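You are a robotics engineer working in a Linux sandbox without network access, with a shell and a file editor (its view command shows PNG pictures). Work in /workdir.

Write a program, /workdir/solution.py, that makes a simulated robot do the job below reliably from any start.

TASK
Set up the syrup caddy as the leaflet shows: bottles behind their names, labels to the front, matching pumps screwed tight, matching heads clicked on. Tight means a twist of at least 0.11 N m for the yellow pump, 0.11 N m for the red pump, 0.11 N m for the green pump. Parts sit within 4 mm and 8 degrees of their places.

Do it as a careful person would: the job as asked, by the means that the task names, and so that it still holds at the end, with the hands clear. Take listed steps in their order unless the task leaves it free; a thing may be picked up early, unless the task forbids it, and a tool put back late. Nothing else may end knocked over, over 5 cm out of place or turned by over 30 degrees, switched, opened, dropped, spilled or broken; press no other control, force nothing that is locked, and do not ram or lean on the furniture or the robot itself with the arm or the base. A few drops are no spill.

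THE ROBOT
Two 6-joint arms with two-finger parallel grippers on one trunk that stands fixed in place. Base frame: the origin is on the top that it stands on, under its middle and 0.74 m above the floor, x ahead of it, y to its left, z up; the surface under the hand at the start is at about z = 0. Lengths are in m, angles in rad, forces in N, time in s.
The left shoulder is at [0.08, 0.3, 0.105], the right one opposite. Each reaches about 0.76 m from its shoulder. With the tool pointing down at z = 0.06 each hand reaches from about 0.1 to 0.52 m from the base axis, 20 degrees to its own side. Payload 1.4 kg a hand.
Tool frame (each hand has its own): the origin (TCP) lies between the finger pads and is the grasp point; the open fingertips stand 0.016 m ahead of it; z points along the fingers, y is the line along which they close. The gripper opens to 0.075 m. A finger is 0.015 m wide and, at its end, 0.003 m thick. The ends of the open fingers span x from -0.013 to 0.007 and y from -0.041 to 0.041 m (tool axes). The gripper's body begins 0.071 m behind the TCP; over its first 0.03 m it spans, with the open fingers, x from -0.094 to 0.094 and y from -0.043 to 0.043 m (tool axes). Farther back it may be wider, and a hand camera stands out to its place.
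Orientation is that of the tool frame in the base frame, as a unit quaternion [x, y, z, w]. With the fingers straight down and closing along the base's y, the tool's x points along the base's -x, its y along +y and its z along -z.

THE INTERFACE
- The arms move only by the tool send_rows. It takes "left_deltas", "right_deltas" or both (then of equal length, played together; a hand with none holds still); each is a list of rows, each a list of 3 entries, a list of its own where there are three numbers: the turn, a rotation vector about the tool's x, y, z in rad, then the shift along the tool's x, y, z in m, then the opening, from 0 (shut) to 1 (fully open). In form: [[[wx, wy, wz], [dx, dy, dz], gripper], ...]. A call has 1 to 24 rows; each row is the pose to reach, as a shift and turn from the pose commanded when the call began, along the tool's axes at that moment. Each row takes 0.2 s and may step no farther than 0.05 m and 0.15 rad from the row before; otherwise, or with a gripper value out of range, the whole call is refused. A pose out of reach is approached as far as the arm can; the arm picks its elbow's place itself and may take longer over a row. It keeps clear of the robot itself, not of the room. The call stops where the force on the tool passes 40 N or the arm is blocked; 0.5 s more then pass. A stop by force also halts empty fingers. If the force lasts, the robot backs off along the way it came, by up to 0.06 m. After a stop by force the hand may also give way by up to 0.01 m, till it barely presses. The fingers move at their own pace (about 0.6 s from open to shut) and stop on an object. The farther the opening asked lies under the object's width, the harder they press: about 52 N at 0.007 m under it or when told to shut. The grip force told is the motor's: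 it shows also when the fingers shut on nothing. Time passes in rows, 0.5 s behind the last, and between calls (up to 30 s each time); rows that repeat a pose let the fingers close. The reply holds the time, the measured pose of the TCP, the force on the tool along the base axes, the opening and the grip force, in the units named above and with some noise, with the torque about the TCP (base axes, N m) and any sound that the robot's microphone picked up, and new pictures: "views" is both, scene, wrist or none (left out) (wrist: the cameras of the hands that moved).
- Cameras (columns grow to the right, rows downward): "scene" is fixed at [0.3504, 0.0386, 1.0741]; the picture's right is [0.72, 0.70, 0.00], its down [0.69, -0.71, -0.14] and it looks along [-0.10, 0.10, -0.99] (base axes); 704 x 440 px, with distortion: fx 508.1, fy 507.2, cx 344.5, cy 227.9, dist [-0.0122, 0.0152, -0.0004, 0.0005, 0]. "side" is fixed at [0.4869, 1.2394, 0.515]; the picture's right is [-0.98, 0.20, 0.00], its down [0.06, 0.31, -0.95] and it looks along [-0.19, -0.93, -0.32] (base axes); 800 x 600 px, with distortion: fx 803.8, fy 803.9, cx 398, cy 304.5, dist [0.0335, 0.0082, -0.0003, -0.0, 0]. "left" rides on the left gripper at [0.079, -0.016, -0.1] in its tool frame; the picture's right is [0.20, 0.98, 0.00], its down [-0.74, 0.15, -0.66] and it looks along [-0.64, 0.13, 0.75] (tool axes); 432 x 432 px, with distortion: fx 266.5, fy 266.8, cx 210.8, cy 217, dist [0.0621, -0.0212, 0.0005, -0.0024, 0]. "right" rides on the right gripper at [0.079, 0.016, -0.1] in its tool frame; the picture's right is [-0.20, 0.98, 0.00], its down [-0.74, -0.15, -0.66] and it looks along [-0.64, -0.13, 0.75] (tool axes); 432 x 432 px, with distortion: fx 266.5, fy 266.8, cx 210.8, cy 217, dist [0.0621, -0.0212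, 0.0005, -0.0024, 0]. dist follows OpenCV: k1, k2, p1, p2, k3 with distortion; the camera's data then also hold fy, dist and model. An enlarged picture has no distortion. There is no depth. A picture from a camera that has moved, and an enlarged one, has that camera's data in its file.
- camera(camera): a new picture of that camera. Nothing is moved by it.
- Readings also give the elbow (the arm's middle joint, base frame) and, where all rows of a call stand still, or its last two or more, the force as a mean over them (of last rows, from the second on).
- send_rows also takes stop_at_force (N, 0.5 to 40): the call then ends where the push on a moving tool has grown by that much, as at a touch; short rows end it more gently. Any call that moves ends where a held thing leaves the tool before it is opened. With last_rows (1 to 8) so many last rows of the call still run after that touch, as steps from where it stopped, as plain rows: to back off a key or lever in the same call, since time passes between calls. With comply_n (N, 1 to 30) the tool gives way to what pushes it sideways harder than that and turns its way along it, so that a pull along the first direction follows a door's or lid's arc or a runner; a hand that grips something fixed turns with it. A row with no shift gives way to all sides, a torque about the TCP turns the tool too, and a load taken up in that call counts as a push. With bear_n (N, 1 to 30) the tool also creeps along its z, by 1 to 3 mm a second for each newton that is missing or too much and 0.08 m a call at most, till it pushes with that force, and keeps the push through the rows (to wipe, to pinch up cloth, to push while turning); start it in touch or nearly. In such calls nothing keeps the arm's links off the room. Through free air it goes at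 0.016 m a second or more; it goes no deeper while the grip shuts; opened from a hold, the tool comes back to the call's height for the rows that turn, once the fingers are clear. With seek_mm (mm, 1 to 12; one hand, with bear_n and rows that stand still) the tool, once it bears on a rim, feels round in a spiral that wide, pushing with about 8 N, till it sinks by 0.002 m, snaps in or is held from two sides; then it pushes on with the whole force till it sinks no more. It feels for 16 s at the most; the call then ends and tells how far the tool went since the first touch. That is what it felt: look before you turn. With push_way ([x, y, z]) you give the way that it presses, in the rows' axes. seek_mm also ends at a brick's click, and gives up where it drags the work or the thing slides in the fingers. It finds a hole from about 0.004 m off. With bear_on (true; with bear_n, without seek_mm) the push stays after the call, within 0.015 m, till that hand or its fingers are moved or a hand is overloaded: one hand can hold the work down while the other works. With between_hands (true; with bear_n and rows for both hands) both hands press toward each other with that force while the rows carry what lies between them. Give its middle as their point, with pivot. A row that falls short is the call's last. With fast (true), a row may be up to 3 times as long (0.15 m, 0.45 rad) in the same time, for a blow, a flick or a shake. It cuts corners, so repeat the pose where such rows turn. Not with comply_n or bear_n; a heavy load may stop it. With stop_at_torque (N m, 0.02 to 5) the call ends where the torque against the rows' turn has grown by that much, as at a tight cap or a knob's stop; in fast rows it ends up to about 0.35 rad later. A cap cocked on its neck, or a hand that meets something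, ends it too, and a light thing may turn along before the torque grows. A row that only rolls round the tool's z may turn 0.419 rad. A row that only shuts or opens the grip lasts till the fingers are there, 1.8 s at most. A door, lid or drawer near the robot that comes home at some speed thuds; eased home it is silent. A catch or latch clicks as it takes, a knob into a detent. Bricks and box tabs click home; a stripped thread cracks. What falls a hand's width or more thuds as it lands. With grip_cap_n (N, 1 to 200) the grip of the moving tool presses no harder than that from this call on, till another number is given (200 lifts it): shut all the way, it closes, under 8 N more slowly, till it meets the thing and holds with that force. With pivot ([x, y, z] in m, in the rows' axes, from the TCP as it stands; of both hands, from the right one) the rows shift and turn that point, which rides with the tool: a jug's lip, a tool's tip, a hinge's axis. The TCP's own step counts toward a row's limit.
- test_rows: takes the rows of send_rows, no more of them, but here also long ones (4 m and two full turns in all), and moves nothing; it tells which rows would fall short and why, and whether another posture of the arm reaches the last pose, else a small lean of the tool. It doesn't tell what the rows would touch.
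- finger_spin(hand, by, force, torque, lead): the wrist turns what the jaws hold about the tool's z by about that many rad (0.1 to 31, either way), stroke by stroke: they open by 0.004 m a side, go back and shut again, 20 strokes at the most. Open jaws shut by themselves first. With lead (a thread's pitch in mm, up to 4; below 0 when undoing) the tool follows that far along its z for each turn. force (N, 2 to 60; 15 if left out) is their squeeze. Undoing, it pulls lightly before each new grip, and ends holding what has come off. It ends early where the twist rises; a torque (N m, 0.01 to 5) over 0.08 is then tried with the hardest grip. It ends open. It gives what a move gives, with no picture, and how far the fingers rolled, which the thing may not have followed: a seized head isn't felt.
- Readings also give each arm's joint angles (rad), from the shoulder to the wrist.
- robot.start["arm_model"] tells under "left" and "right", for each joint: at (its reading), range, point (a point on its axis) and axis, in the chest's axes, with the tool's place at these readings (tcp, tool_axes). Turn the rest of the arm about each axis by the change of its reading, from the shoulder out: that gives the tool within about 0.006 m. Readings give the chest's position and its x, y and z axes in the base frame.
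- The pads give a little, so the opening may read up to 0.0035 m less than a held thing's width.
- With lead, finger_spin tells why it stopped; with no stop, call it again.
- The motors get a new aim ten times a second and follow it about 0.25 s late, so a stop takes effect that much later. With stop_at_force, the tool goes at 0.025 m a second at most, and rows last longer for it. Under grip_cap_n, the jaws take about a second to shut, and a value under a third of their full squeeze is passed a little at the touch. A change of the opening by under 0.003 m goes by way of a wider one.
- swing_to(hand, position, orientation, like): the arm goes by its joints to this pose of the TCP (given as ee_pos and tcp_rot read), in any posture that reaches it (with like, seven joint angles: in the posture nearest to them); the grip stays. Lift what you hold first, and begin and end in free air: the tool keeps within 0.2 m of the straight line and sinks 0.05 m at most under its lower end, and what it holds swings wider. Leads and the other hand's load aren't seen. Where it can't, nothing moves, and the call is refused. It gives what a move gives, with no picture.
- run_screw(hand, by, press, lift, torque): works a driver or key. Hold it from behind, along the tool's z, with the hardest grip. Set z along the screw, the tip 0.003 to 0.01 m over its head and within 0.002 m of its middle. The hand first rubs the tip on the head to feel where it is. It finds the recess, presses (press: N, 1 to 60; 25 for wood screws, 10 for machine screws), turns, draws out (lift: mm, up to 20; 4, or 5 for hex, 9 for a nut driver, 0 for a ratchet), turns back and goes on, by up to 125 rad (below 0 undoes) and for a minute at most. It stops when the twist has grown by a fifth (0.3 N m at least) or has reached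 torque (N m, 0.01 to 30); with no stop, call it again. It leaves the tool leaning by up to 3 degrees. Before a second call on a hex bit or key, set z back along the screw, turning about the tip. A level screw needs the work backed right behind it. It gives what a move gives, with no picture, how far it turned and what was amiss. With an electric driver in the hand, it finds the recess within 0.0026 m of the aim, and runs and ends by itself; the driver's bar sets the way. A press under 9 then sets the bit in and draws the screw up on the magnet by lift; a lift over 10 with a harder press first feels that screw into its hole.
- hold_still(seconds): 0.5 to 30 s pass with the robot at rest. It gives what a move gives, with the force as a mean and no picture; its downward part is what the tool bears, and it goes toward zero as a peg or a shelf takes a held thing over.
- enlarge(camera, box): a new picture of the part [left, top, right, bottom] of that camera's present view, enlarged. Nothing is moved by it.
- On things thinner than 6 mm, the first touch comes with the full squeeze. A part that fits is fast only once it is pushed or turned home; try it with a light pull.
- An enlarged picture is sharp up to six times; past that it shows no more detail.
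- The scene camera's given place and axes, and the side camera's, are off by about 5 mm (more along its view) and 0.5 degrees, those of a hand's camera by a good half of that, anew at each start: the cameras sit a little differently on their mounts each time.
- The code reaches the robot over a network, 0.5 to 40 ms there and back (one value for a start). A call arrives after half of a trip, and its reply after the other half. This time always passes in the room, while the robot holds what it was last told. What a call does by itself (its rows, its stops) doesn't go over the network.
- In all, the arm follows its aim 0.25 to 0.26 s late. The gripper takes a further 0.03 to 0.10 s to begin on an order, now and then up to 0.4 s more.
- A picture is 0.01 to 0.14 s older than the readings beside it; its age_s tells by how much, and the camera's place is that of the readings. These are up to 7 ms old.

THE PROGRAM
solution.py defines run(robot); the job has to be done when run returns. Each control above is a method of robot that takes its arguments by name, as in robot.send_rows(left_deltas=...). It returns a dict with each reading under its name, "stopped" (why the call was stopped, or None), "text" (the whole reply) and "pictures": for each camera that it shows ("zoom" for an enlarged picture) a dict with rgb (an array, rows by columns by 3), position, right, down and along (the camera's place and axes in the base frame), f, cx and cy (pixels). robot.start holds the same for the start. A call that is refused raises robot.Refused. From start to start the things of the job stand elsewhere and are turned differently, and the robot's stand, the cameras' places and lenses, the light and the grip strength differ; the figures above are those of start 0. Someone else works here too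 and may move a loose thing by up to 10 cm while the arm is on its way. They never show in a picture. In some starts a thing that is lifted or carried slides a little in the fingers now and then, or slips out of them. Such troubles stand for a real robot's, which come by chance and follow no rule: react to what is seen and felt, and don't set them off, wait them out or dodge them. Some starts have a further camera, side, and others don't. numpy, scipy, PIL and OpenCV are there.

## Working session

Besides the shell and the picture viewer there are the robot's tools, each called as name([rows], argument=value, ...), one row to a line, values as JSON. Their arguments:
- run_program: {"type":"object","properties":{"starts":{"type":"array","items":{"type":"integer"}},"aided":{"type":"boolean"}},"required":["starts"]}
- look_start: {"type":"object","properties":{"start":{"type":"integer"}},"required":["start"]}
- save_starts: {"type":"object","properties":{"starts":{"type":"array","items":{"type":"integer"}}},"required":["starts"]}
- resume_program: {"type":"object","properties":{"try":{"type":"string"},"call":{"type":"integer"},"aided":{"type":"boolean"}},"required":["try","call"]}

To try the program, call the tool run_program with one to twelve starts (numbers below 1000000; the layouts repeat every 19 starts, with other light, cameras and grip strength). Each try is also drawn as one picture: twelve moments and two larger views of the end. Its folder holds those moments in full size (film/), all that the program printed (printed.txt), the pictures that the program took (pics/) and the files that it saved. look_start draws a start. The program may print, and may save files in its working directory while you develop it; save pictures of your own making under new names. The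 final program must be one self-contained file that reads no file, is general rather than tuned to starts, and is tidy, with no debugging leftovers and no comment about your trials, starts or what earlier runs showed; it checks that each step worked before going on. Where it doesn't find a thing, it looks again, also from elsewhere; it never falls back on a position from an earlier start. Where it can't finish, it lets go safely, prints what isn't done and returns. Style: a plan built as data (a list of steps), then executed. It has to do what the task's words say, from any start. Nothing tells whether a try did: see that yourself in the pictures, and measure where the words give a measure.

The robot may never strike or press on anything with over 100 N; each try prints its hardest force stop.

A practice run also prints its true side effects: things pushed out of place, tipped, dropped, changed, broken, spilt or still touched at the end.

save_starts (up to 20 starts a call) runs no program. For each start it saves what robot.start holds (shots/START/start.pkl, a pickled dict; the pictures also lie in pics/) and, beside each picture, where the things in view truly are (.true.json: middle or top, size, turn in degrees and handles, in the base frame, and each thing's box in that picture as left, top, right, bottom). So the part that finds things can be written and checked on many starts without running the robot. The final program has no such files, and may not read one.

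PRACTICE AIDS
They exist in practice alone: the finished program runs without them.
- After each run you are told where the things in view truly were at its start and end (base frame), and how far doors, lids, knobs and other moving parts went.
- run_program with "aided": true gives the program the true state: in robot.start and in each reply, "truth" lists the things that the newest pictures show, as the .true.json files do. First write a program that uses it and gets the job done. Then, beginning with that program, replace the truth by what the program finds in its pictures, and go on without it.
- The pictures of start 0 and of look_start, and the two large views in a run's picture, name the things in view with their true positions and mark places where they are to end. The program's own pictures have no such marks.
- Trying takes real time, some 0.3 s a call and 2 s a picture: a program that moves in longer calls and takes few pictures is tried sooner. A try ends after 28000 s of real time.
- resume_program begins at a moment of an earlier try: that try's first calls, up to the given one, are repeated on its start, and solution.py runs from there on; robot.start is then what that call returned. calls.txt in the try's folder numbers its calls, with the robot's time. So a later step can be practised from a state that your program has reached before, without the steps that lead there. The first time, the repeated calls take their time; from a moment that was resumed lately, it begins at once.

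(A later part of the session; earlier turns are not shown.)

```bash
cd /workdir; ls; ls dev dev/src runs; wc -l dev/src/*.py dev/*.py
```

```text
dev
pics
runs
shots
solution.py
start0
dev:
build.py
calls.py
e1.py
harness.py
k0.py
kin.py
lay.py
lib.py
log.py
m.png
mont.py
o.pkl
p1.py
p2.py
r1.py
r2.py
rect.py
sc0.png
sc1.png
sc2.png
sc3.png
sd0.png
sd1.png
sd2.png
src
sum.py
sum2.py
t.py
t2.py
t3.py
t4.py
util.py
vis0.py
x1.py
x2.py
x3.py
x4.py
x5.py

dev/src:
00_head.py
10_geom.py
15_belief.py
20_shapes.py
30_vision.py
40_arm.py
50_paths.py
60_world.py
70_grasps.py
80_job.py

runs:
002_start1
003_start1
005_start0
006_start15
007_start0
007_start1
007_start8
008_start12
009_start0
010_start8
011_start8
012_start8
013_start8
014_start8
015_start8
016_start2
016_start4
     6 dev/src/00_head.py
    79 dev/src/10_geom.py
    81 dev/src/15_belief.py
   212 dev/src/20_shapes.py
   171 dev/src/30_vision.py
   216 dev/src/40_arm.py
   154 dev/src/50_paths.py
   159 dev/src/60_world.py
   111 dev/src/70_grasps.py
   252 dev/src/80_job.py
     8 dev/build.py
     9 dev/calls.py
    18 dev/e1.py
    16 dev/harness.py
    24 dev/k0.py
    40 dev/kin.py
    29 dev/lay.py
  1441 dev/lib.py
    20 dev/log.py
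    17 dev/mont.py
    22 dev/p1.py
    19 dev/p2.py
    11 dev/r1.py
    45 dev/r2.py
    24 dev/rect.py
    22 dev/sum.py
    11 dev/sum2.py
    18 dev/t.py
    16 dev/t2.py
    33 dev/t3.py
    28 dev/t4.py
    39 dev/util.py
    41 dev/vis0.py
    30 dev/x1.py
    18 dev/x2.py
    40 dev/x3.py
    14 dev/x4.py
   125 dev/x5.py
  3619 total
```

```bash
cd /workdir/dev; cat src/00_head.py src/10_geom.py src/15_belief.py src/20_shapes.py
```

```text
import cv2
import numpy as np
from numpy.linalg import inv, norm
from scipy.spatial import ConvexHull
from scipy.spatial.transform import Rotation


# ---------------------------------------------------------------- poses

DEG = np.pi / 180
MM = 0.001
UP = np.array([0.0, 0.0, 1.0])


def rot(axis, angle):
    """Rotation matrices about a coordinate axis (0, 1 or 2)."""
    angle = np.asarray(angle, float)
    i, j = (axis + 1) % 3, (axis + 2) % 3
    R = np.zeros(angle.shape + (3, 3))
    R[..., axis, axis] = 1
    R[..., i, i] = R[..., j, j] = np.cos(angle)
    R[..., j, i] = np.sin(angle)
    R[..., i, j] = -np.sin(angle)
    return R


def pose(R=np.eye(3), p=(0, 0, 0)):
    T = np.zeros(np.broadcast_shapes(np.shape(R)[:-2], np.shape(p)[:-1]) + (4, 4))
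    T[..., :3, :3], T[..., :3, 3], T[..., 3, 3] = R, p, 1
    return T


def shift(*xyz):
    return pose(p=np.ravel(xyz))


def upright(p, yaw):
    return pose(rot(2, yaw), p)


def raised(T, height):
    return pose(p=np.multiply.outer(height, UP)) @ T


def yaw_of(T):
    return np.arctan2(T[1, 0] - T[0, 1], T[0, 0] + T[1, 1])


def lean_of(T):
    return np.arccos(np.clip(T[2, 2], -1, 1))


def wrap(angle, period=2 * np.pi):
    return (angle + period / 2) % period - period / 2


def unit(v):
    return v / np.maximum(norm(v, axis=-1, keepdims=True), 1e-12)


def place(T, points):
    """Points carried by one pose or by a stack of poses."""
    return points @ np.swapaxes(T[..., :3, :3], -1, -2) + T[..., None, :3, 3]


def nudge(T, twist):
    """T shifted by twist[:3] and turned about its own origin by twist[3:], in outer axes."""
    return pose(Rotation.from_rotvec(twist[..., 3:]).as_matrix() @ T[:3, :3], T[:3, 3] + twist[..., :3])


def twist(A, B):
    """The nudge that takes A to B."""
    return np.r_[B[:3, 3] - A[:3, 3], Rotation.from_matrix(B[:3, :3] @ A[:3, :3].T).as_rotvec()]


def between(A, B, step=0.02, turn=0.1):
    """Evenly spaced poses after A, up to B."""
    way = twist(A, B)
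    count = int(max(norm(way[:3]) / step, norm(way[3:]) / turn)) + 1
    return nudge(A, np.arange(1, count + 1)[:, None] / count * way)


def spread(xy, z, lean, yaw):
    """Covariance of a nudge, from deviations in mm and degrees."""
    return np.diag(np.r_[np.array([xy, xy, z]) * MM, np.array([lean, lean, yaw]) * DEG] ** 2)


# ---------------------------------------------------------------- what is known, and how surely

class Body:
    """A frame that rides on its parent, or else stands in the room."""

    def __init__(self, local=None, parent=None):
        self.local, self.parent = local, parent

    @property
    def at(self):
        return self.local if self.parent is None else self.parent.at @ self.local

    def rides_on(self, other):
        return self.parent is not None and (self.parent is other or self.parent.rides_on(other))

    def effect(self):
        """How this body's own errors nudge it, in the room's axes."""
        return np.kron(np.eye(2), np.eye(3) if self.parent is None else self.parent.at[:3, :3])

    def correct(self, error):
        self.local = nudge(self.local, error)


class Belief:
    """One Gaussian over the errors of all bodies: things, cameras and the arms' joints."""

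    def __init__(self):
        self.rows, self.P = {}, np.zeros((0, 0))

    def reset(self, body, covariance):
        if body not in self.rows:
            self.rows[body] = np.arange(len(covariance)) + len(self.P)
            self.P = np.pad(self.P, (0, len(covariance)))
        self.fade(self.rows[body], 0.0, covariance)

    def fade(self, rows, kept, covariance):
        self.P[rows] *= kept
        self.P[:, rows] *= kept
        self.P[np.ix_(rows, rows)] += covariance

    def loosen(self, body, covariance):
        self.fade(self.rows[body], 1.0, covariance)

    def put(self, body, parent, local, covariance):
        body.parent, body.local = parent, local
        self.reset(body, covariance)

    def effects(self, bodies):
        H = np.zeros((len(bodies), 6, len(self.P)))
        for rows, body in zip(H, bodies):
            origin, link = body.at[:3, 3], body
            while link is not None:
                lever = np.eye(6)
                lever[:3, 3:] = np.cross(np.eye(3), origin - link.at[:3, 3]).T
                rows[:, self.rows[link]] = lever @ link.effect()
                link = link.parent
        return H.reshape(-1, len(self.P))

    def doubt(self, bodies):
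        H = self.effects(bodies)
        return H @ self.P @ H.T + 1e-10 * np.eye(len(H))

    def turn(self, camera, angle, point):
        """Shift the estimates so that a camera sees the point as if it were turned by that rotation vector."""
        ray = point - camera.at[:3, 3]
        seen = np.c_[np.cross(np.eye(3), ray) / (ray @ ray), np.eye(3)]
        doubt = self.doubt([camera])
        self.learn([camera], doubt @ seen.T @ np.linalg.solve(seen @ doubt @ seen.T, angle))

    def learn(self, bodies, nudges, covariance=None):
        """Take over that these bodies are really nudged so, with that covariance left."""
        H, before = self.effects(bodies), self.doubt(bodies)
        gain = np.linalg.solve(before, H @ self.P).T
        if covariance is not None:
            self.P -= gain @ (before - covariance) @ gain.T
            self.P = (self.P + self.P.T) / 2
        errors = gain @ nudges
        for body, rows in self.rows.items():
            body.correct(errors[rows])


# ---------------------------------------------------------------- shapes of the things

PAINTS = ('yellow', 'red', 'green', 'dark', 'any')
COLOURS = PAINTS[:3]
OWN = 'own'


class Solid:
    """The convex hull of some points (mm), swollen by a radius. Without a paint it only hides and blocks."""

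    def __init__(self, points, paint=None, radius=0.0, trust=1.0, foot=None, turned=False):
        points = np.asarray(points, float) * MM
        self.centre, self.half = (points.max(0) + points.min(0)) / 2, np.ptp(points, axis=0) / 2 + radius * MM
        self.corner = self.half[0] if turned else radius * MM
        hull = ConvexHull(points)
        self.points = points[hull.vertices]
        self.planes = np.unique(hull.equations.round(6), axis=0) - [0, 0, 0, radius * MM]
        self.paint, self.radius, self.trust = paint, radius * MM, trust
        self.foot = -np.inf if foot is None else foot * MM
        self.middle = self.points.mean(0)
        self.reach = norm(self.points - self.middle, axis=1).max() + self.radius

    def rim(self, eye):
        """Starts and ends of the pieces of the silhouette from that eye."""
        ahead = unit(self.middle - eye)
        across = unit(np.cross(ahead, [0.31, 0.57, 0.76]))
        rays = self.points - eye
        flat = rays @ np.c_[across, np.cross(ahead, across)] / np.maximum(rays @ ahead, 1e-3)[:, None]
        order = cv2.convexHull((flat * 1000).astype(np.float32), returnPoints=False).ravel()
        return self.points[order], self.points[np.roll(order, -1)]

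    def distance(self, points):
        """Signed distance to the upright box or cylinder around this solid."""
        out = abs(points - self.centre) - self.half
        x, y = out[:, 0] + self.corner, out[:, 1] + self.corner
        side = np.hypot(np.maximum(x, 0), np.maximum(y, 0)) + np.minimum(np.maximum(x, y), 0) - self.corner
        return np.hypot(np.maximum(side, 0), np.maximum(out[:, 2], 0)) + np.minimum(np.maximum(side, out[:, 2]), 0)

    def hides(self, eye, points, margin):
        """Whether the sight line from the eye to each point passes through this solid."""
        height = self.planes[:, :3] @ eye + self.planes[:, 3] - margin
        slope = (points - eye) @ self.planes[:, :3].T
        cut = -height / np.where(abs(slope) < 1e-12, 1e-12, slope)
        enter = np.where(slope < 0, cut, 0).max(1)
        leave = np.where(slope >= 0, cut, 1).min(1)
        return (enter < leave) & (enter < 1)


def block(x, y, z, paint=None, radius=0.0, **more):
    corners = [(a, b, c) for a in (x[0] + radius, x[1] - radius) for b in (y[0] + radius, y[1] - radius)
               for c in (z[0] + radius, z[1] - radius)]
    return Solid(corners, paint, radius, **more)


def lathe(profile, paint=None, radius=0.0, sides=32, **more):
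    """A round solid from (radius, height) pairs."""
    turn = np.arange(sides) * 2 * np.pi / sides
    rings = [np.c_[r * np.cos(turn), r * np.sin(turn), np.full(sides, z)] for r, z in profile]
    return Solid(np.vstack(rings), paint, radius, turned=True, **more)


class Frame:
    """A closed line (mm) on a face, anticlockwise as seen from outside: a label, a plate or a pocket's rim."""

    def __init__(self, corners, paint, trust=1.0, least=0.15):
        self.points = np.asarray(corners, float) * MM
        self.middle = self.points.mean(0)
        self.facing = unit(np.cross(self.points[1] - self.points[0], self.points[2] - self.points[1]))
        self.paint, self.trust, self.least, self.radius, self.foot = paint, trust, least, 0.0, -np.inf

    def rim(self, eye):
        seen = len(self.points) if unit(eye - self.middle) @ self.facing > self.least else 0
        return self.points[:seen], np.roll(self.points, -1, 0)[:seen]


def plate(x, y, z, paint, **more):
    return Frame([(x[0], y, z[0]), (x[1], y, z[0]), (x[1], y, z[1]), (x[0], y, z[1])], paint, **more)


def patch(x, y, z, paint, **more):
    return Frame([(x[0], y[0], z), (x[1], y[0], z), (x[1], y[1], z), (x[0], y[1], z)], paint, **more)


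def ring(r, z, paint, **more):
    turn = np.arange(32) * np.pi / 16
    return Frame(np.c_[r * np.cos(turn), r * np.sin(turn), np.full(32, z)], paint, **more)


# Every thing has z up and its front (names, label, spout) toward -y.
SLOT_PITCH = 0.09
SLOT_FLOOR = 0.009
CADDY_HEIGHT = 0.036
BOTTLE_HEIGHT = 0.124
COLLAR_HEIGHT = 0.020
TUBE_LENGTH = 0.092
PUMP_LOOSE = 0.116
PUMP_TIGHT = 0.110
HEAD_SEAT = 0.0355
HEAD_HEIGHT = 0.021
STAND_HEIGHT = 0.112
STAND_PITCH = 0.062

SHAPES = {
    'caddy': [block((-135, 135), (-40, 40), (0, 36), 'dark', 1.5, foot=5)]
    + [patch((x - 27.2, x + 27.2), (-27.2, 27.2), 35.8, 'any', trust=0.3) for x in (-90, 0, 90)]
    + [plate((x - 36, x + 36), -40.3, (9.6, 32), 'any', trust=0.5, least=0.25) for x in (-90, 0, 90)],
    'bottle': [block((-24.6, 24.6), (-24.6, 24.6), (0.3, 90), OWN, 6.0, trust=0.5),
               lathe([(22, 90), (14, 106)]), lathe([(13, 106), (13, 124)], 'any', trust=0.3),
               ring(16.5, 109.7, 'any', trust=0.5), ring(13, 124, 'any', trust=0.5), ring(10.5, 124, 'any', trust=0.5),
               Frame([(-21, -24.7, 85), (21, -24.7, 85), (24.7, -21, 85), (24.7, 21, 85), (21, 24.7, 85),
                      (-21, 24.7, 85), (-24.7, 21, 85), (-24.7, -21, 85)], OWN, trust=0.5, least=0.85)],
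    'pump': [lathe([(17.3, 0), (17.3, 18.5), (15.8, 20)], OWN),
             lathe([(8.5, 20), (8.5, 35.5)], 'any', trust=0.5),
             lathe([(4.5, 35.5), (4.5, 44), (3, 46)], 'any', trust=0.5),
             lathe([(8.5, 0), (8.5, -12), (2.75, -24)]),
             lathe([(2.75, -24), (2.75, -89), (1.8, -92)], 'any', sides=16)],
    'head': [lathe([(11.9, 0), (11.9, 19), (10.3, 20.8)], OWN),
             block((-3.8, 3.8), (-35.9, -8), (12.3, 19.2), OWN, 1.5)],
    'stand': [block((-100, 100), (-25, 25), (109, 112), 'any'), block((-100, 100), (-40, 40), (0, 3), 'any'),
              block((-100, -97), (-25, 25), (3, 109), 'any'), block((97, 100), (-25, 25), (3, 109), 'any')],
    'leaflet': [block((-210, 210), (0, 6), (0, 305), 'any')],
    'foot': [lathe([(42, 0), (42, 140)]), block((-40, 40), (-100, 100), (0, 6))],
    'post': [lathe([(50, 0), (50, 105)]), lathe([(34, 105), (34, 150)])],
    'pole': [lathe([(24, 0), (24, 900)], sides=12)],
    'upper arm': [block((-38, 38), (-45, 45), (-35, 300))],
    'forearm': [block((-35, 280), (-40, 40), (-35, 95))],
    'wrist': [block((-35, 102), (-36, 36), (-38, 38)), block((-35, 50), (-40, 40), (30, 108))],
    'hand': [block((-94, 10), (-62, 62), (-88, -50)), block((-76, -12), (-32, 32), (-170, -85)),
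             block((-50, 8), (-52, 52), (-50, 16)), block((-15, 105), (-36, 36), (-132, -85))],
}


class Thing(Body):
    """A body with the shape of some kind of thing, in some colour."""

    def __init__(self, kind, colour=None, local=None, parts=None):
        super().__init__(local)
        self.kind, self.colour = kind, colour
        self.parts = SHAPES[kind] if parts is None else parts
        self.name = f'{colour} {kind}' if colour else kind

    def moved(self, at):
        return Thing(self.kind, self.colour, at, self.parts)

    def solids(self):
        return [part for part in self.parts if isinstance(part, Solid)]

    def outline(self, eye, step, others=()):
        """Points on the edges seen from the eye, their outward normals, paints and trusts."""
        at = self.at
        local = place(inv(at), eye[None])[0]
        found = [np.zeros((0, 9))]
        for part in self.parts:
            if part.paint is None:
                continue
            starts, ends = part.rim(local)
            if not len(starts):
                continue
            lengths = norm(ends - starts, axis=1)
            passed = np.cumsum(lengths)
            count = int(np.clip(passed[-1] / step, 12, 240))
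            along = (np.arange(count) + 0.5) * passed[-1] / count
            k = np.searchsorted(passed, along)
            tangents = unit(ends - starts)[k]
            points = ends[k] - tangents * (passed[k] - along)[:, None]
            normals = unit(np.cross(tangents, points - local))
            normals *= np.sign(((points - part.middle) * normals).sum(1))[:, None]
            points = points + part.radius * normals
            seen = points[:, 2] > part.foot
            paints = np.full(count, PAINTS.index(self.colour if part.paint == OWN else part.paint))
            trusts = np.full(count, part.trust)
            for solid in self.solids():
                if solid is not part and solid.paint is not None:
                    seen &= ~solid.hides(local, points + 0.0012 * unit(local - points), 0.0)
                    if solid.paint == part.paint == OWN:
                        same = solid.hides(local, local + 2 * (points - local), 0.0005)
                        paints[same], trusts[same] = PAINTS.index('any'), 0.1 * part.trust
            found.append(np.c_[points, normals, paints, trusts, np.full(count, self.parts.index(part))][seen])
        rows = np.vstack(found)
        points, normals = place(at, rows[:, :3]), rows[:, 3:6] @ at[:3, :3].T
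        seen = ~hidden(eye, points, others)
        return points[seen], normals[seen], rows[seen, 6].astype(int), rows[seen, 7], rows[seen, 8].astype(int)


def fingers(opening):
    """The fingers and their rails as the hand's camera sees them."""
    tip = [(-6.2, 0, 16), (-6.2, 2, 16), (6, 0, 16), (6, 2.8, 16), (-40.3, 1, -25), (-40.3, 3, -25), (6.4, 1, -25),
           (6.4, 10, -25), (4.4, 10, -25)]
    root = [(-34, 1, -18), (-34, 5, -18), (6.4, 1, -18), (6.4, 9, -18), (-70, 2, -55), (-70, 12, -55), (9, 2, -55),
            (9, 24, -55)]
    parts = [block((-94, 12), (-70, 70), (-85, -53))]
    for side in (-1, 1):
        tip_at, root_at = ((np.array(points) + [0, opening / MM / 2, 0]) * [1, side, 1] for points in (tip, root))
        parts += [Solid(tip_at, 'dark', foot=-16), Solid(root_at)]
    return parts


def hidden(eye, points, things, margin=0.001):
    """Whether any of the things stands between the eye and each point."""
    covered = np.zeros(len(points), bool)
    rays = unit(points - eye)
    for thing in things:
        at = thing.at
        back = inv(at)
        local_eye, local_points = place(back, eye[None])[0], place(back, points)
        for solid in thing.solids():
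            near = norm(np.cross(rays, place(at, solid.middle[None])[0] - eye), axis=1) < solid.reach + margin
            if near.any():
                covered[near] |= solid.hides(local_eye, local_points[near], margin)
    return covered
```

```bash
cd /workdir/dev; cat src/30_vision.py
```

```text
# ---------------------------------------------------------------- fitting outlines to pictures

# How each paint shows in the logarithms of red, green and blue.
PAINT_AXES = np.array([[0.4, 0.6, -1.0], [1.0, -0.8, -0.2], [-1.0, 1.0, 0.0], [-0.2, -0.2, -0.2], [0.33, 0.33, 0.33]],
                      np.float32)
ANY = PAINTS.index('any')


def logs(rgb):
    return np.log(rgb + np.float32(14))


class View:
    """A picture without distortion, and the pose that its camera reports."""

    def __init__(self, picture):
        self.f, self.centre = picture['f'], np.array([picture['cx'], picture['cy']])
        self.rgb = picture['rgb']
        self.size = np.array(self.rgb.shape[1::-1])
        if picture.get('dist') is not None:
            lens = np.array([[self.f, 0, picture['cx']], [0, self.f, picture['cy']], [0, 0, 1]])
            given = lens.copy()
            given[1, 1] = picture.get('fy', self.f)
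            maps = cv2.initUndistortRectifyMap(given, np.array(picture['dist'], float), None, lens,
                                               tuple(self.size), cv2.CV_32FC1)
            self.rgb = cv2.remap(self.rgb, *maps, cv2.INTER_CUBIC, borderMode=cv2.BORDER_REPLICATE)
        self.smooth = cv2.GaussianBlur(self.rgb.astype(np.float32), (0, 0), 0.8)
        axes = np.array([picture['right'], picture['down'], picture['along']]).T
        self.told = pose(Rotation.from_matrix(axes).as_matrix(), picture['position'])
        self.slopes = {}

    def pixels(self, camera, points):
        local = (points - camera[:3, 3]) @ camera[:3, :3]
        return local[..., :2] / np.maximum(local[..., 2:], 1e-3) * self.f + self.centre

    def inside(self, pixels, border=2):
        return ((pixels >= border) & (pixels < self.size - 1 - border)).all(-1)

    def sample(self, pixels):
        pixels = pixels.astype(np.float32)
        return cv2.remap(self.smooth, pixels[..., 0], pixels[..., 1], cv2.INTER_LINEAR,
                         borderMode=cv2.BORDER_REPLICATE)

    def edges(self, pixels, normals, paints, reach):
        """Offsets along each normal, and how much each offset looks like a step off that paint."""
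        offsets = np.arange(-np.ceil(reach) - 2.5, np.ceil(reach) + 2.6, 0.5)
        line = pixels[:, None] + offsets[:, None] * normals[:, None]
        side = 1.5 * normals[:, None, ::-1] * [1, -1]
        colours = (self.sample(line - side) + self.sample(line) + self.sample(line + side)) / 3
        tone = np.einsum('nsc,nc->ns', logs(colours), PAINT_AXES[paints])
        fitting = np.where(paints[:, None] == ANY, 1, np.clip((tone[:, :-8] - tone[:, 8:]) / 0.15, 0, 1))
        steep = norm(colours[:, 5:-3] - colours[:, 3:-5], axis=-1)
        before, here, after = steep[:, :-2], steep[:, 1:-1], steep[:, 2:]
        peak = (here > before) & (here >= after)
        exact = offsets[5:-5] + 0.25 * (before - after) / np.minimum(before - 2 * here + after, -1e-6)
        return np.where(peak, exact, 0), peak * fitting[:, 1:-1] * here ** 2 / (here ** 2 + 7.0 ** 2), here

    def agreement(self, pixels, normals, paints, blur):
        """How well the picture shows an edge of that paint and direction at each of these pixels (0 to 1)."""
        if blur not in self.slopes:
            tones = cv2.GaussianBlur(logs(self.smooth), (0, 0), blur) @ PAINT_AXES.T
            self.slopes[blur] = np.stack(np.gradient(tones, axis=(1, 0)), -1) * np.float32(2.5 * np.hypot(blur, 1.2))
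        spots = np.clip(np.rint(pixels), 0, self.size - 1).astype(int)
        slope = self.slopes[blur][spots[..., 1], spots[..., 0], paints]
        fall = -(slope * normals).sum(-1)
        fall = np.where(paints == ANY, abs(fall), fall)
        steep = norm(slope, axis=-1) + 1e-6
        return np.clip(fall / steep, 0, 1) ** 4 * steep / (steep + 0.12) * self.inside(pixels)


def image_normals(camera, normals):
    return unit((normals @ camera[:3, :3])[..., :2])


class Fit:
    """The poses of a camera and of things that put the things' outlines on the edges in its views.

    doubt is the joint covariance of the poses given; reach is how far off, in rad, an edge may be at most.
    support tells for each thing the share of its edge points that were met, and their number.
    """

    def __init__(self, views, camera, things, doubt, others, reach):
        self.camera, self.things = camera, [thing.moved(thing.at) for thing in things]
        first, prior = [camera] + [thing.at for thing in things], inv(doubt)
        self.nudges, self.covariance, self.doubt, self.reach = np.zeros(len(doubt)), doubt, doubt, reach
        self.support = {thing.name: (0.0, 0) for thing in things}
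        for span in (1.0, 0.5, 0.25, 0.1):
            if not self.gather(views, others, span):
                break
            step = self.solve(prior, self.nudges)
            self.camera = nudge(self.camera, step[:6])
            for i, thing in enumerate(self.things, 1):
                thing.correct(step[6 * i:6 * i + 6])
            now = [self.camera] + [thing.at for thing in self.things]
            self.nudges = np.concatenate([twist(a, b) for a, b in zip(first, now)])

    def gather(self, views, others, span):
        """Edge candidates around every outline point, and how the poses move those points."""
        eye, self.batches = self.camera[:3, 3], []
        sharpest = sorted(views, key=lambda view: -view.f)
        for i, thing in enumerate(self.things, 1):
            gap = max(5 * norm(thing.at[:3, 3] - eye) / sharpest[0].f, 0.0012)
            blockers = [other for other in self.things if other is not thing] + list(others)
            points, normals, paints, trusts, parts = thing.outline(eye, gap, blockers)
            left = np.ones(len(points), bool)
            for view in sharpest:
                pixels = view.pixels(self.camera, points)
                use = left & view.inside(pixels, 4)
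                left &= ~use
                if not use.any():
                    continue
                P, N = points[use], normals[use]
                depth = (P - eye) @ self.camera[:3, 2]
                scale = view.f / depth / norm((N @ self.camera[:3, :3])[:, :2], axis=1)
                J = np.zeros((len(P), 6 * len(self.things) + 6))
                J[:, :6] = -np.c_[N, np.cross(P - eye, N)]
                J[:, 6 * i:6 * i + 6] = np.c_[N, np.cross(P - thing.at[:3, 3], N)]
                noise = np.hypot(0.45, 0.00012 * scale)
                unsure = 3 * np.sqrt(((J @ self.doubt) * J).sum(1)) + 0.0015
                reach = np.maximum(span * np.minimum(unsure * scale, self.reach * view.f), 4 * noise)
                found = view.edges(pixels[use], image_normals(self.camera, N), paints[use], reach.max())
                self.batches.append(dict(name=thing.name, J=J * scale[:, None], edges=found, noise=noise, reach=reach,
                                         trust=trusts[use], part=parts[use], view=view, points=P, normals=N, scale=scale))
        return bool(self.batches)

    def solve(self, prior, moved):
        """A robust least-squares step; each round picks the edge nearest to where the outline then lies."""
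        step = np.zeros(len(moved))
        for tight in (0.6, 0.45, 0.35, 0.28, 0.22):
            A, b = prior.copy(), -prior @ moved
            for batch in self.batches:
                offsets, likeness, steep = batch['edges']
                width = np.maximum(tight * batch['reach'], 1.5 * batch['noise'])
                miss = offsets - (batch['J'] @ step)[:, None]
                merit = likeness * steep ** 0.5 / (1 + (miss / width[:, None]) ** 2)
                pick = np.arange(len(miss)), merit.argmax(1)
                batch['miss'], batch['like'] = miss[pick], likeness[pick]
                weight = batch['trust'] * batch['like'] / (1 + (miss[pick] / width) ** 2) ** 2 / batch['noise'] ** 2 / 6
                A += (batch['J'].T * weight) @ batch['J']
                b += (batch['J'].T * weight) @ offsets[pick]
            step = np.linalg.solve(A, b)
        self.covariance = inv(A)
        for thing in self.things:
            mine = [batch for batch in self.batches if batch['name'] == thing.name]
            met = sum((b['trust'] * ((b['like'] > 0.35) & (abs(b['miss']) < 3 * b['noise']))).sum() for b in mine)
            total = sum(b['trust'].sum() for b in mine)
            self.support[thing.name] = (met / max(total, 1e-9), total)
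        return step


def aim_camera(view, camera, things, others, reach, roll):
    """The camera turned, within reach and roll (rad), so that the things' outlines agree best with the view."""
    eye = camera[:3, 3]
    rows = [thing.outline(eye, 8 * norm(thing.at[:3, 3] - eye) / view.f,
                          [other for other in things if other is not thing] + list(others)) for thing in things]
    points, normals, paints, trusts = (np.concatenate([row[k] for row in rows]) for k in range(4))
    use = view.inside(view.pixels(camera, points), -0.5 * reach * view.f)
    if not use.any():
        return camera
    use &= np.cumsum(use) % (use.sum() // 350 + 1) == 0
    blur = max(1.5, round(reach * view.f / 12))
    steps = np.arange(-reach, reach * 1.01, 1.5 * blur / view.f)
    rolls = np.linspace(-roll, roll, 2 * int(roll * 120 / blur) + 1) if roll * 120 >= blur else [0.0]
    turns = np.stack(np.meshgrid(steps, steps, rolls), -1).reshape(-1, 3)
    turns = Rotation.from_rotvec(turns).as_matrix()
    local = ((points[use] - eye) @ camera[:3, :3]) @ turns
    pixels = local[..., :2] / np.maximum(local[..., 2:], 1e-3) * view.f + view.centre
    score = view.agreement(pixels, image_normals(camera, normals[use]), paints[use], blur) @ trusts[use]
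    return camera @ pose(turns[score.argmax()])
```

```bash
cd /workdir/dev; cat src/40_arm.py src/50_paths.py
```

```text
# ---------------------------------------------------------------- the arms

SHOULDERS = {'left': (0.06, 0.3, 0.105), 'right': (0.06, -0.3, 0.105)}
JOINT_AXES = (2, 1, 1, 1, 0, 2)
JOINT_PLACES = ((0, 0, 0), (0.02, 0, 0), (0, 0, 0.264), (0.245, 0, 0.06), (0, 0, -0.074), (0, 0, 0))
JOINT_ZEROS = np.array([0, 0, 90, 90, 0, 0]) * DEG
LOWEST = np.array([-2.58, -1.535, 0.035, -1.535, -1.535, -2.059])
HIGHEST = np.array([2.58, 2.059, 3.054, 1.535, 1.535, 2.059])
TOOL = pose(np.diag([-1.0, 1.0, -1.0]), (-0.044, 0, -0.1663))
FULL_OPENING = 0.075
STICKING = np.array([0.18, 0.55, 0.45, 0.22, 0.32, 0.18]) * DEG
SAGGING = np.array([0.15, 0.4, 0.4, 0.3, 0.3, 0.15]) * DEG
STIFFNESS = np.array([80, 80, 80, 10, 10, 10.0])
JOINT_OFFSETS = np.array([0.6, 0.8, 0.8, 3.0, 3.0, 3.5]) * DEG
JOINT_PLAY = np.array([0.15, 0.15, 0.15, 0.25, 0.25, 0.25]) * DEG


def link_frames(shoulder, q):
    """The frames of the six links and of the tool, for one posture or many."""
    frames = [shoulder]
    for joint, (axis, at) in enumerate(zip(JOINT_AXES, JOINT_PLACES)):
        frames.append(frames[-1] @ pose(rot(axis, q[..., joint] - JOINT_ZEROS[joint]), at))
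    return frames[1:] + [frames[-1] @ TOOL]


def solve_joints(shoulder, tool):
    """The posture with the elbow up that puts the tool there; not a number where it is too far."""
    wrist = inv(shoulder) @ tool @ inv(TOOL)
    x, y, z = np.moveaxis(wrist[..., :3, 3], -1, 0)
    heading = np.arctan2(y, x)
    R = rot(2, -heading) @ wrist[..., :3, :3]
    pitch = np.arctan2(R[..., 0, 2], R[..., 2, 2])
    out, up = np.hypot(x, y) - 0.02 + 0.074 * np.sin(pitch), z + 0.074 * np.cos(pitch)
    upper, fore = 0.264, np.hypot(0.245, 0.06)
    cosine = (out ** 2 + up ** 2 - upper ** 2 - fore ** 2) / (2 * upper * fore)
    bend = np.where(abs(cosine) < 0.97, np.arccos(np.clip(cosine, -1, 1)), np.nan)
    lift = np.arctan2(out, up) - np.arctan2(fore * np.sin(bend), upper + fore * np.cos(bend))
    elbow = bend + np.arctan2(0.06, 0.245)
    return np.stack([heading, lift, elbow, pitch + np.pi - lift - elbow, np.arcsin(np.clip(-R[..., 1, 2], -1, 1)),
                     np.arctan2(R[..., 1, 0], R[..., 1, 1])], -1)


def slack(q):
    """How far a posture keeps from the joints' ends."""
    return np.nan_to_num(np.minimum(q - LOWEST, HIGHEST - q).min(-1), nan=-1.0)


def tool_pose(p, yaw, tilt):
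    """Fingers down, closing level and across the heading yaw, and tilted forward along it."""
    return pose(rot(2, yaw) @ rot(1, -np.asarray(tilt)) @ TOOL[:3, :3], p)


class Trouble(Exception):
    """A step can't go on as planned."""


class Lead:
    """How far each motor's aim has to lie beyond its joint: a sag that drifts, and friction along the way it turns."""

    def __init__(self):
        self.parts, self.way = np.c_[np.zeros(6), STICKING], np.zeros(6)
        self.P = np.c_[SAGGING, 0.3 * STICKING][:, :, None] ** 2 * np.eye(2)

    def ahead(self, step):
        self.way = np.where(abs(step) > 0.0005, np.sign(step), self.way)
        self.P[:, 0, 0] += SAGGING ** 2 * norm(step)
        return self.parts[:, 0] + self.parts[:, 1] * self.way

    def load(self):
        self.P[:, 0, 0] += (2 * SAGGING) ** 2

    def learn(self, lead):
        H = np.c_[np.ones(6), self.way]
        PH = np.einsum('jab,jb->ja', self.P, H)
        gain = PH / ((PH * H).sum(1) + (0.12 * STICKING) ** 2 + (1 - abs(self.way)) * STICKING ** 2)[:, None]
        self.parts += gain * (lead - (self.parts * H).sum(1))[:, None]
        self.parts = np.clip(self.parts, np.c_[np.full(6, -0.05), 0.3 * STICKING], np.c_[np.full(6, 0.05), 2.5 * STICKING])
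        self.P -= gain[:, :, None] * PH[:, None]
        self.P += np.c_[0.1 * SAGGING, 0.04 * STICKING][:, :, None] ** 2 * np.eye(2)


class Arm(Body):
    """One arm. As a body it is the true tool frame: the joint readings plus the errors learnt from pictures."""

    def __init__(self, robot, hand, belief):
        self.robot, self.hand, self.belief = robot, hand, belief
        self.home, self.side = shift(SHOULDERS[hand]), 1 if hand == 'left' else -1
        self.parent, self.errors, self.q = Body(self.home), np.zeros(12), None
        self.lead, self.asked, self.gap, self.heard = Lead(), FULL_OPENING, None, ''
        self.camera, self.fingers = Body(), Thing('fingers', parts=[])
        belief.reset(self.parent, spread(6, 4, 0.5, 0.3))
        belief.reset(self, np.diag(np.r_[JOINT_OFFSETS, JOINT_PLAY] ** 2))
        self.read(robot.start)
        self.aim = self.nominal(self.q)
        belief.put(self.camera, self, inv(self.aim) @ View(robot.start['pictures'][hand]).told, spread(2.5, 2.5, 0.35, 0.35))
        belief.put(self.fingers, self, np.eye(4), spread(0.2, 0.2, 0.3, 0.3))

    def frames(self, q):
        return link_frames(self.parent.at, q + self.errors[:6] + self.errors[6:])

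    def joints(self, tool):
        return solve_joints(self.parent.at, tool) - self.errors[:6] - self.errors[6:]

    def eased(self, tools):
        """Postures for these poses, with the fingers tipped outward as far as the wrist needs it."""
        x, y, _ = (tools[:, :3, 3] - self.home[:3, 3]).T
        heading = rot(2, np.arctan2(y, x))[:, None]
        tipped = heading @ rot(1, -np.arange(0, 45) * DEG) @ np.swapaxes(heading, -1, -2) @ tools[:, None, :3, :3]
        q = self.joints(pose(tipped, tools[:, None, :3, 3]))
        return q[np.arange(len(q)), (slack(q) > 0.03).argmax(1)]

    def nominal(self, q):
        return link_frames(self.home, q)[-1]

    def jacobian(self, q):
        *links, tool = self.frames(q)
        axes = np.array([frame[:3, axis] for frame, axis in zip(links, JOINT_AXES)])
        return np.c_[np.cross(axes, [tool[:3, 3] - frame[:3, 3] for frame in links]), axes].T

    def effect(self):
        return np.tile(self.jacobian(self.q), 2)

    def correct(self, error):
        self.errors = self.errors + error
        self.local = link_frames(np.eye(4), self.q + self.errors[:6] + self.errors[6:])[-1]

    def links(self):
        frames = self.frames(self.q)
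        return [Thing(kind, local=frames[k]) for kind, k in (('upper arm', 1), ('forearm', 2), ('wrist', 3), ('hand', 6))]

    def read(self, reply):
        """Take over the readings of a reply."""
        a = reply[f'{self.hand}_joint angles']
        q = np.array([-self.side * a[0], a[1], a[3], a[4], self.side * (a[5] - np.pi / 2), self.side * a[6]])
        finer = solve_joints(self.home, pose(self.nominal(q)[:3, :3], reply[f'{self.hand}_ee_pos']))
        q = finer if abs(finer - q).max() < 0.02 else q
        if self.q is not None:
            kept = np.exp(-norm(q - self.q) / 0.8)
            self.errors[6:] *= kept
            self.belief.fade(self.belief.rows[self][6:], kept, np.diag((1 - kept ** 2) * JOINT_PLAY ** 2))
        self.q, self.reply = q, reply
        self.correct(0)
        if reply[f'{self.hand}_opening'] != self.gap:
            self.gap = reply[f'{self.hand}_opening']
            self.fingers.parts = fingers(self.gap)

    def send(self, aims, **options):
        """One call with these motor poses as its rows."""
        steps = inv(self.aim) @ aims
        rows = [[Rotation.from_matrix(step[:3, :3]).as_rotvec().tolist(), step[:3, 3].tolist(),
                 float(np.clip(self.asked / FULL_OPENING, 0, 1))] for step in steps]
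        self.read(self.robot.send_rows(**{f'{self.hand}_deltas': rows}, **options))
        self.aim = self.nominal(self.q) if self.reply['stopped'] else aims[-1]
        self.heard += ' '.join(line for line in self.reply['text'].split('\n') if line.startswith('heard'))
        return self.reply

    def call(self, name, **options):
        """One of the robot's own moves; afterwards the aim has to be set anew."""
        self.read(getattr(self.robot, name)(hand=self.hand, **options))
        return self.reply

    def rest(self):
        """Set the aim to where the hand is, after a call that has left it unknown."""
        self.aim = self.nominal(np.clip(self.q + self.lead.parts[:, 0], LOWEST + 0.01, HIGHEST - 0.01))
        self.call('swing_to', position=self.aim[:3, 3].tolist(),
                  orientation=Rotation.from_matrix(self.aim[:3, :3]).as_quat().tolist())
        self.lead.way = np.zeros(6)

    def grip(self, opening, **options):
        self.asked = opening
        self.lead.load()
        return self.send(self.aim[None], **options)

    def pace(self, path, step):
        """Postures along a path, a row's length apart, with a gentle start and end."""
        tools = self.nominal(path)
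        turns = Rotation.from_matrix(tools[1:, :3, :3] @ np.swapaxes(tools[:-1, :3, :3], 1, 2)).magnitude()
        lengths = np.maximum(norm(np.diff(tools[:, :3, 3], axis=0), axis=1) / step, turns / min(0.11, 6 * step))
        passed = np.r_[0, np.cumsum(np.maximum(lengths, abs(np.diff(path, axis=0)).max(1) / 0.16) + 1e-9)]
        count = int(passed[-1] + 2) if passed[-1] > 0.5 else 1
        speeds = np.minimum(1, np.minimum(np.arange(count) + 0.7, count - np.arange(count) - 0.3) / 1.2)
        marks = np.cumsum(speeds) / speeds.sum() * passed[-1]
        return np.stack([np.interp(marks, passed, path[:, joint]) for joint in range(6)], -1)

    def follow(self, path, step=0.03, free=True, **options):
        """Move through these postures, leading each joint by its sag and by its friction."""
        corners = np.vstack([self.q, path])
        if not np.isfinite(corners).all():
            raise Trouble(f'the {self.hand} arm does not reach that far')
        path = np.vstack([corners[:1]] + [np.linspace(a, b, int(abs(b - a).max() / 0.03) + 2)[1:]
                                          for a, b in zip(corners, corners[1:])])
        before, aims, self.heard = self.q, [self.aim], ''
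        for q in self.pace(path, step):
            command, before = np.clip(q + self.lead.ahead(q - before), LOWEST + 0.002, HIGHEST - 0.002), q
            aims.extend(between(aims[-1], self.nominal(command), 0.048, 0.145))
        aims = np.array(aims[1:] + aims[-1:] * 4)
        for first in range(0, len(aims), 24):
            if self.send(aims[first:first + 24], **options)['stopped']:
                raise Trouble(f'the {self.hand} arm was stopped: {self.reply["stopped"]}')
        if free:
            self.lead.learn(command - self.q)

    def straining(self, q, force):
        """The posture to ask for so that the tool, held at q, pushes straight down with this force."""
        return q - force * self.jacobian(q)[2] / STIFFNESS

    def settle(self, goal, within=0.0006, body=None):
        """Creep up on a pose of the tool, or of what it holds."""
        body = body or self
        for _ in range(4):
            miss = twist(body.at, goal)
            if max(norm(miss[:3]), 0.05 * norm(miss[3:])) < within:
                break
            self.follow(self.joints(goal @ inv(body.at) @ self.at)[None])


# ---------------------------------------------------------------- keeping clear, and finding paths

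def beads(*lines):
    """Spheres (x, y, z, radius; mm) strung along lines, each given by its two ends and their number."""
    return np.vstack([np.linspace(a, b, count) for a, b, count in lines]) * MM


FINGER_BEADS = beads(((5, 1.5, 14.5, 1.5), (2, 5, -22, 5), 6), ((-5, 1.5, 14.5, 1.5), (-35, 4, -22, 4), 6),
                     ((-1, 8, -32, 8), (-4, 13, -48, 13), 2), ((-42, 5, -32, 6), (-84, 10, -54, 9), 4),
                     ((-14, 4, -8, 4), (-32, 11, -46, 11), 3))
LINK_BEADS = {
    1: beads(((0, 0, 0.0, 46), (0, 0, 264, 46), 5)),
    2: beads(((40, 0, 60, 42), (245, 0, 60, 42), 5)),
    3: beads(((0, 0, 0, 42), (0, 0, -74, 38), 3), ((40, 0, -74, 36), (72, 0, -74, 37), 2)),
    6: beads(*[((x, -48, -71, 16), (x, 48, -71, 16), 5) for x in (-80, -55, -30, -4)],
             ((-44, 0, -112, 33), (-44, 0, -140, 33), 2), ((-80, 0, -100, 20), (-80, 0, -110, 20), 1),
             ((0, 0, -122, 14), (60, 0, -110, 20), 4)),
}
CAMERA_BEAD = beads(((0, 0, -8, 24), (0, 0, -8, 24), 1))
LOAD_BEADS = {
    'bottle': beads(*[((x, y, 8, 8), (x, y, 83, 8), 6) for x in (-17.5, 0, 17.5) for y in (-17.5, 0, 17.5) if x or y],
                    ((0, 0, 108, 17), (0, 0, 108, 17), 1)),
    'pump': beads(((0, 0, -89, 3), (0, 0, -26, 3), 10), ((0, 0, -15, 8), (0, 0, -7, 8), 2),
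                  *[((x, y, 6, 6), (x, y, 14, 6), 2) for x, y in ((-11, 0), (11, 0), (0, -11), (0, 11))]),
    'head': beads(((0, 0, 11, 11), (0, 0, 11, 11), 1), ((0, -16, 16, 4), (0, -32, 16, 4), 3)),
}
FAR = 0.05


class Room:
    """What one arm, with its opening and its load, has to keep clear of."""

    def __init__(self, arm, things, opening, load=None, hold=None, floor=0.0):
        self.arm, self.floor = arm, floor
        self.things = [(inv(thing.at), thing.solids()) for thing in things]
        jaw = FINGER_BEADS + [0, opening / 2, 0, 0]
        hand = [LINK_BEADS[6], jaw, jaw * [1, -1, 1, 1], self.carried(arm.camera.local, CAMERA_BEAD)]
        if load is not None:
            hand.append(self.carried(hold, LOAD_BEADS[load.kind]))
        self.beads = {**LINK_BEADS, 6: np.vstack(hand)}
        self.radii = np.concatenate([spheres[:, 3] for spheres in self.beads.values()])

    @staticmethod
    def carried(at, spheres):
        return np.c_[place(at, spheres[:, :3]), spheres[:, 3]]

    def clearance(self, q):
        """The least gap, up to FAR, in each of these postures; below zero also where the joints can't do it."""
        gaps, able = np.full(len(q), -1.0), slack(q) > 0
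        if not able.any():
            return gaps
        frames = self.arm.frames(q[able])
        centres = np.concatenate([place(frames[k], spheres[:, :3]) for k, spheres in self.beads.items()], 1)
        points, radii = centres.reshape(-1, 3), np.tile(self.radii, len(centres))
        free = points[:, 2] - radii - self.floor
        for back, solids in self.things:
            local = place(back, points)
            for solid in solids:
                near = np.flatnonzero((abs(local - solid.centre) < solid.half + 0.046 + FAR).all(1))
                if len(near):
                    free[near] = np.minimum(free[near], solid.distance(local[near]) - radii[near])
        hand = len(self.beads[6])
        own = place(inv(frames[1]), centres[:, -hand:])
        own[..., 2] -= np.clip(own[..., 2], 0, 0.264)
        base = centres[:, -hand:] - self.arm.home[:3, 3]
        base[..., 2] = np.maximum(base[..., 2], 0)
        body = np.minimum(norm(own, axis=-1), norm(base, axis=-1)) - self.radii[-hand:] - 0.05
        gaps[able] = np.minimum(np.minimum(free.reshape(len(centres), -1).min(1), body.min(1)), FAR)
        return gaps


def find_path(room, start, goal, postures, bounds, scale, margin, rounds=400):
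    """Postures along a clear way between two points of some space, or None.

    postures turns points into joint angles; scale turns their differences into metres, roughly.
    """
    ends = np.array([start, goal])
    given = np.maximum(room.clearance(postures(ends)), -0.02) - 0.001
    random = np.random.default_rng(0)

    def line(a, b):
        return np.linspace(a, b, int(norm((b - a) * scale) / 0.008) + 2)

    def clear(a, b):
        """The part of the line from a toward b that is clear."""
        points = line(a, b)
        needed = np.minimum((given + 0.3 * np.maximum(norm((points[:, None] - ends) * scale, axis=-1) - 0.01, 0)).min(1), margin)
        for first in range(0, len(points), 24):
            bad = np.flatnonzero(room.clearance(postures(points[first:first + 24])) < needed[first:first + 24])
            if len(bad):
                return points[:first + bad[0]], False
        return points, True

    def grow(tree, toward):
        nearest = min(tree, key=lambda branch: norm((branch[-1] - toward) * scale))
        points, whole = clear(nearest[-1], toward)
        if len(points) > 2 or whole:
            tree.append(nearest + [points[-1] if whole else points[int(0.8 * (len(points) - 1))]])
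        return whole

    trees = [[start]], [[goal]]
    met = grow(trees[0], goal) and grow(trees[1], goal)
    for turn in range(rounds):
        if met:
            break
        mine, other = trees[turn % 2], trees[1 - turn % 2]
        count, wild = len(mine), random.uniform(*bounds)
        grow(mine, ends[turn % 2] + (wild - ends[turn % 2]) * random.choice([0.15, 0.4, 1, 1]))
        met = len(mine) > count and grow(other, mine[-1][-1])
    if not met:
        return None
    way = trees[0][-1] + trees[1][-1][-2::-1]
    for _ in range(40 * (len(way) > 3)):
        points = np.vstack([line(a, b)[:-1] for a, b in zip(way, way[1:])] + [goal])
        legs = np.concatenate([np.full(len(line(a, b)) - 1, k) for k, (a, b) in enumerate(zip(way, way[1:]))] + [[len(way) - 2]])
        i, j = np.sort(random.integers(0, len(points), 2))
        if legs[i] < legs[j] and clear(points[i], points[j])[1]:
            way = way[:legs[i] + 1] + [points[i], points[j]] + way[legs[j] + 1:]
    return postures(np.vstack([line(a, b) for a, b in zip(way, way[1:])]))


def joint_path(room, start, goal, margin, rounds=400):
    """A way from one posture to another."""
    low, high = np.minimum(start, goal), np.maximum(start, goal)
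    bounds = (np.minimum(low, [low[0] - 0.4, -0.9, 0.7, 0.2, -0.3, low[5] - 0.5]),
              np.maximum(high, [high[0] + 0.4, 0.6, 1.9, 1.5, 0.3, high[5] + 0.5]))
    return find_path(room, start, goal, lambda q: q, bounds, np.array([0.35, 0.35, 0.35, 0.25, 0.17, 0.12]), margin, rounds)


def load_path(room, thing, hold, start, goal, margin, rounds=400):
    """A way for a held thing. A bottle stays upright; its points are heading, reach, height and twist."""
    arm, foot = room.arm, room.arm.home[:3, 3] * [1, 1, 0]
    ends = arm.joints(np.array([start, goal]) @ inv(hold))
    if slack(ends[1]) < 0 or np.isnan(ends).any():
        return None
    if thing.kind != 'bottle':
        return joint_path(room, *ends, margin, rounds)

    def postures(points):
        heading, reach, height, turn = points.T
        spots = foot + np.c_[reach * np.cos(heading), reach * np.sin(heading), height]
        return arm.joints(upright(spots, heading + turn - across) @ inv(hold))

    def point(at):
        x, y, z = at[:3, 3] - foot
        return np.array([np.arctan2(y, x), np.hypot(x, y), z, wrap(yaw_of(at) + across - np.arctan2(y, x))])

    across = np.arctan2(-hold[1, 0], hold[1, 1])
    ends = np.array([point(start), point(goal)])
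    low, high = ends.min(0), ends.max(0)
    bounds = [low[0] - 0.4, 0.14, low[2], -2.0], [high[0] + 0.4, high[1] + 0.06, high[2] + 0.1, 2.0]
    return find_path(room, *ends, postures, bounds, np.array([0.35, 1, 1, 0.12]), margin, rounds)
```

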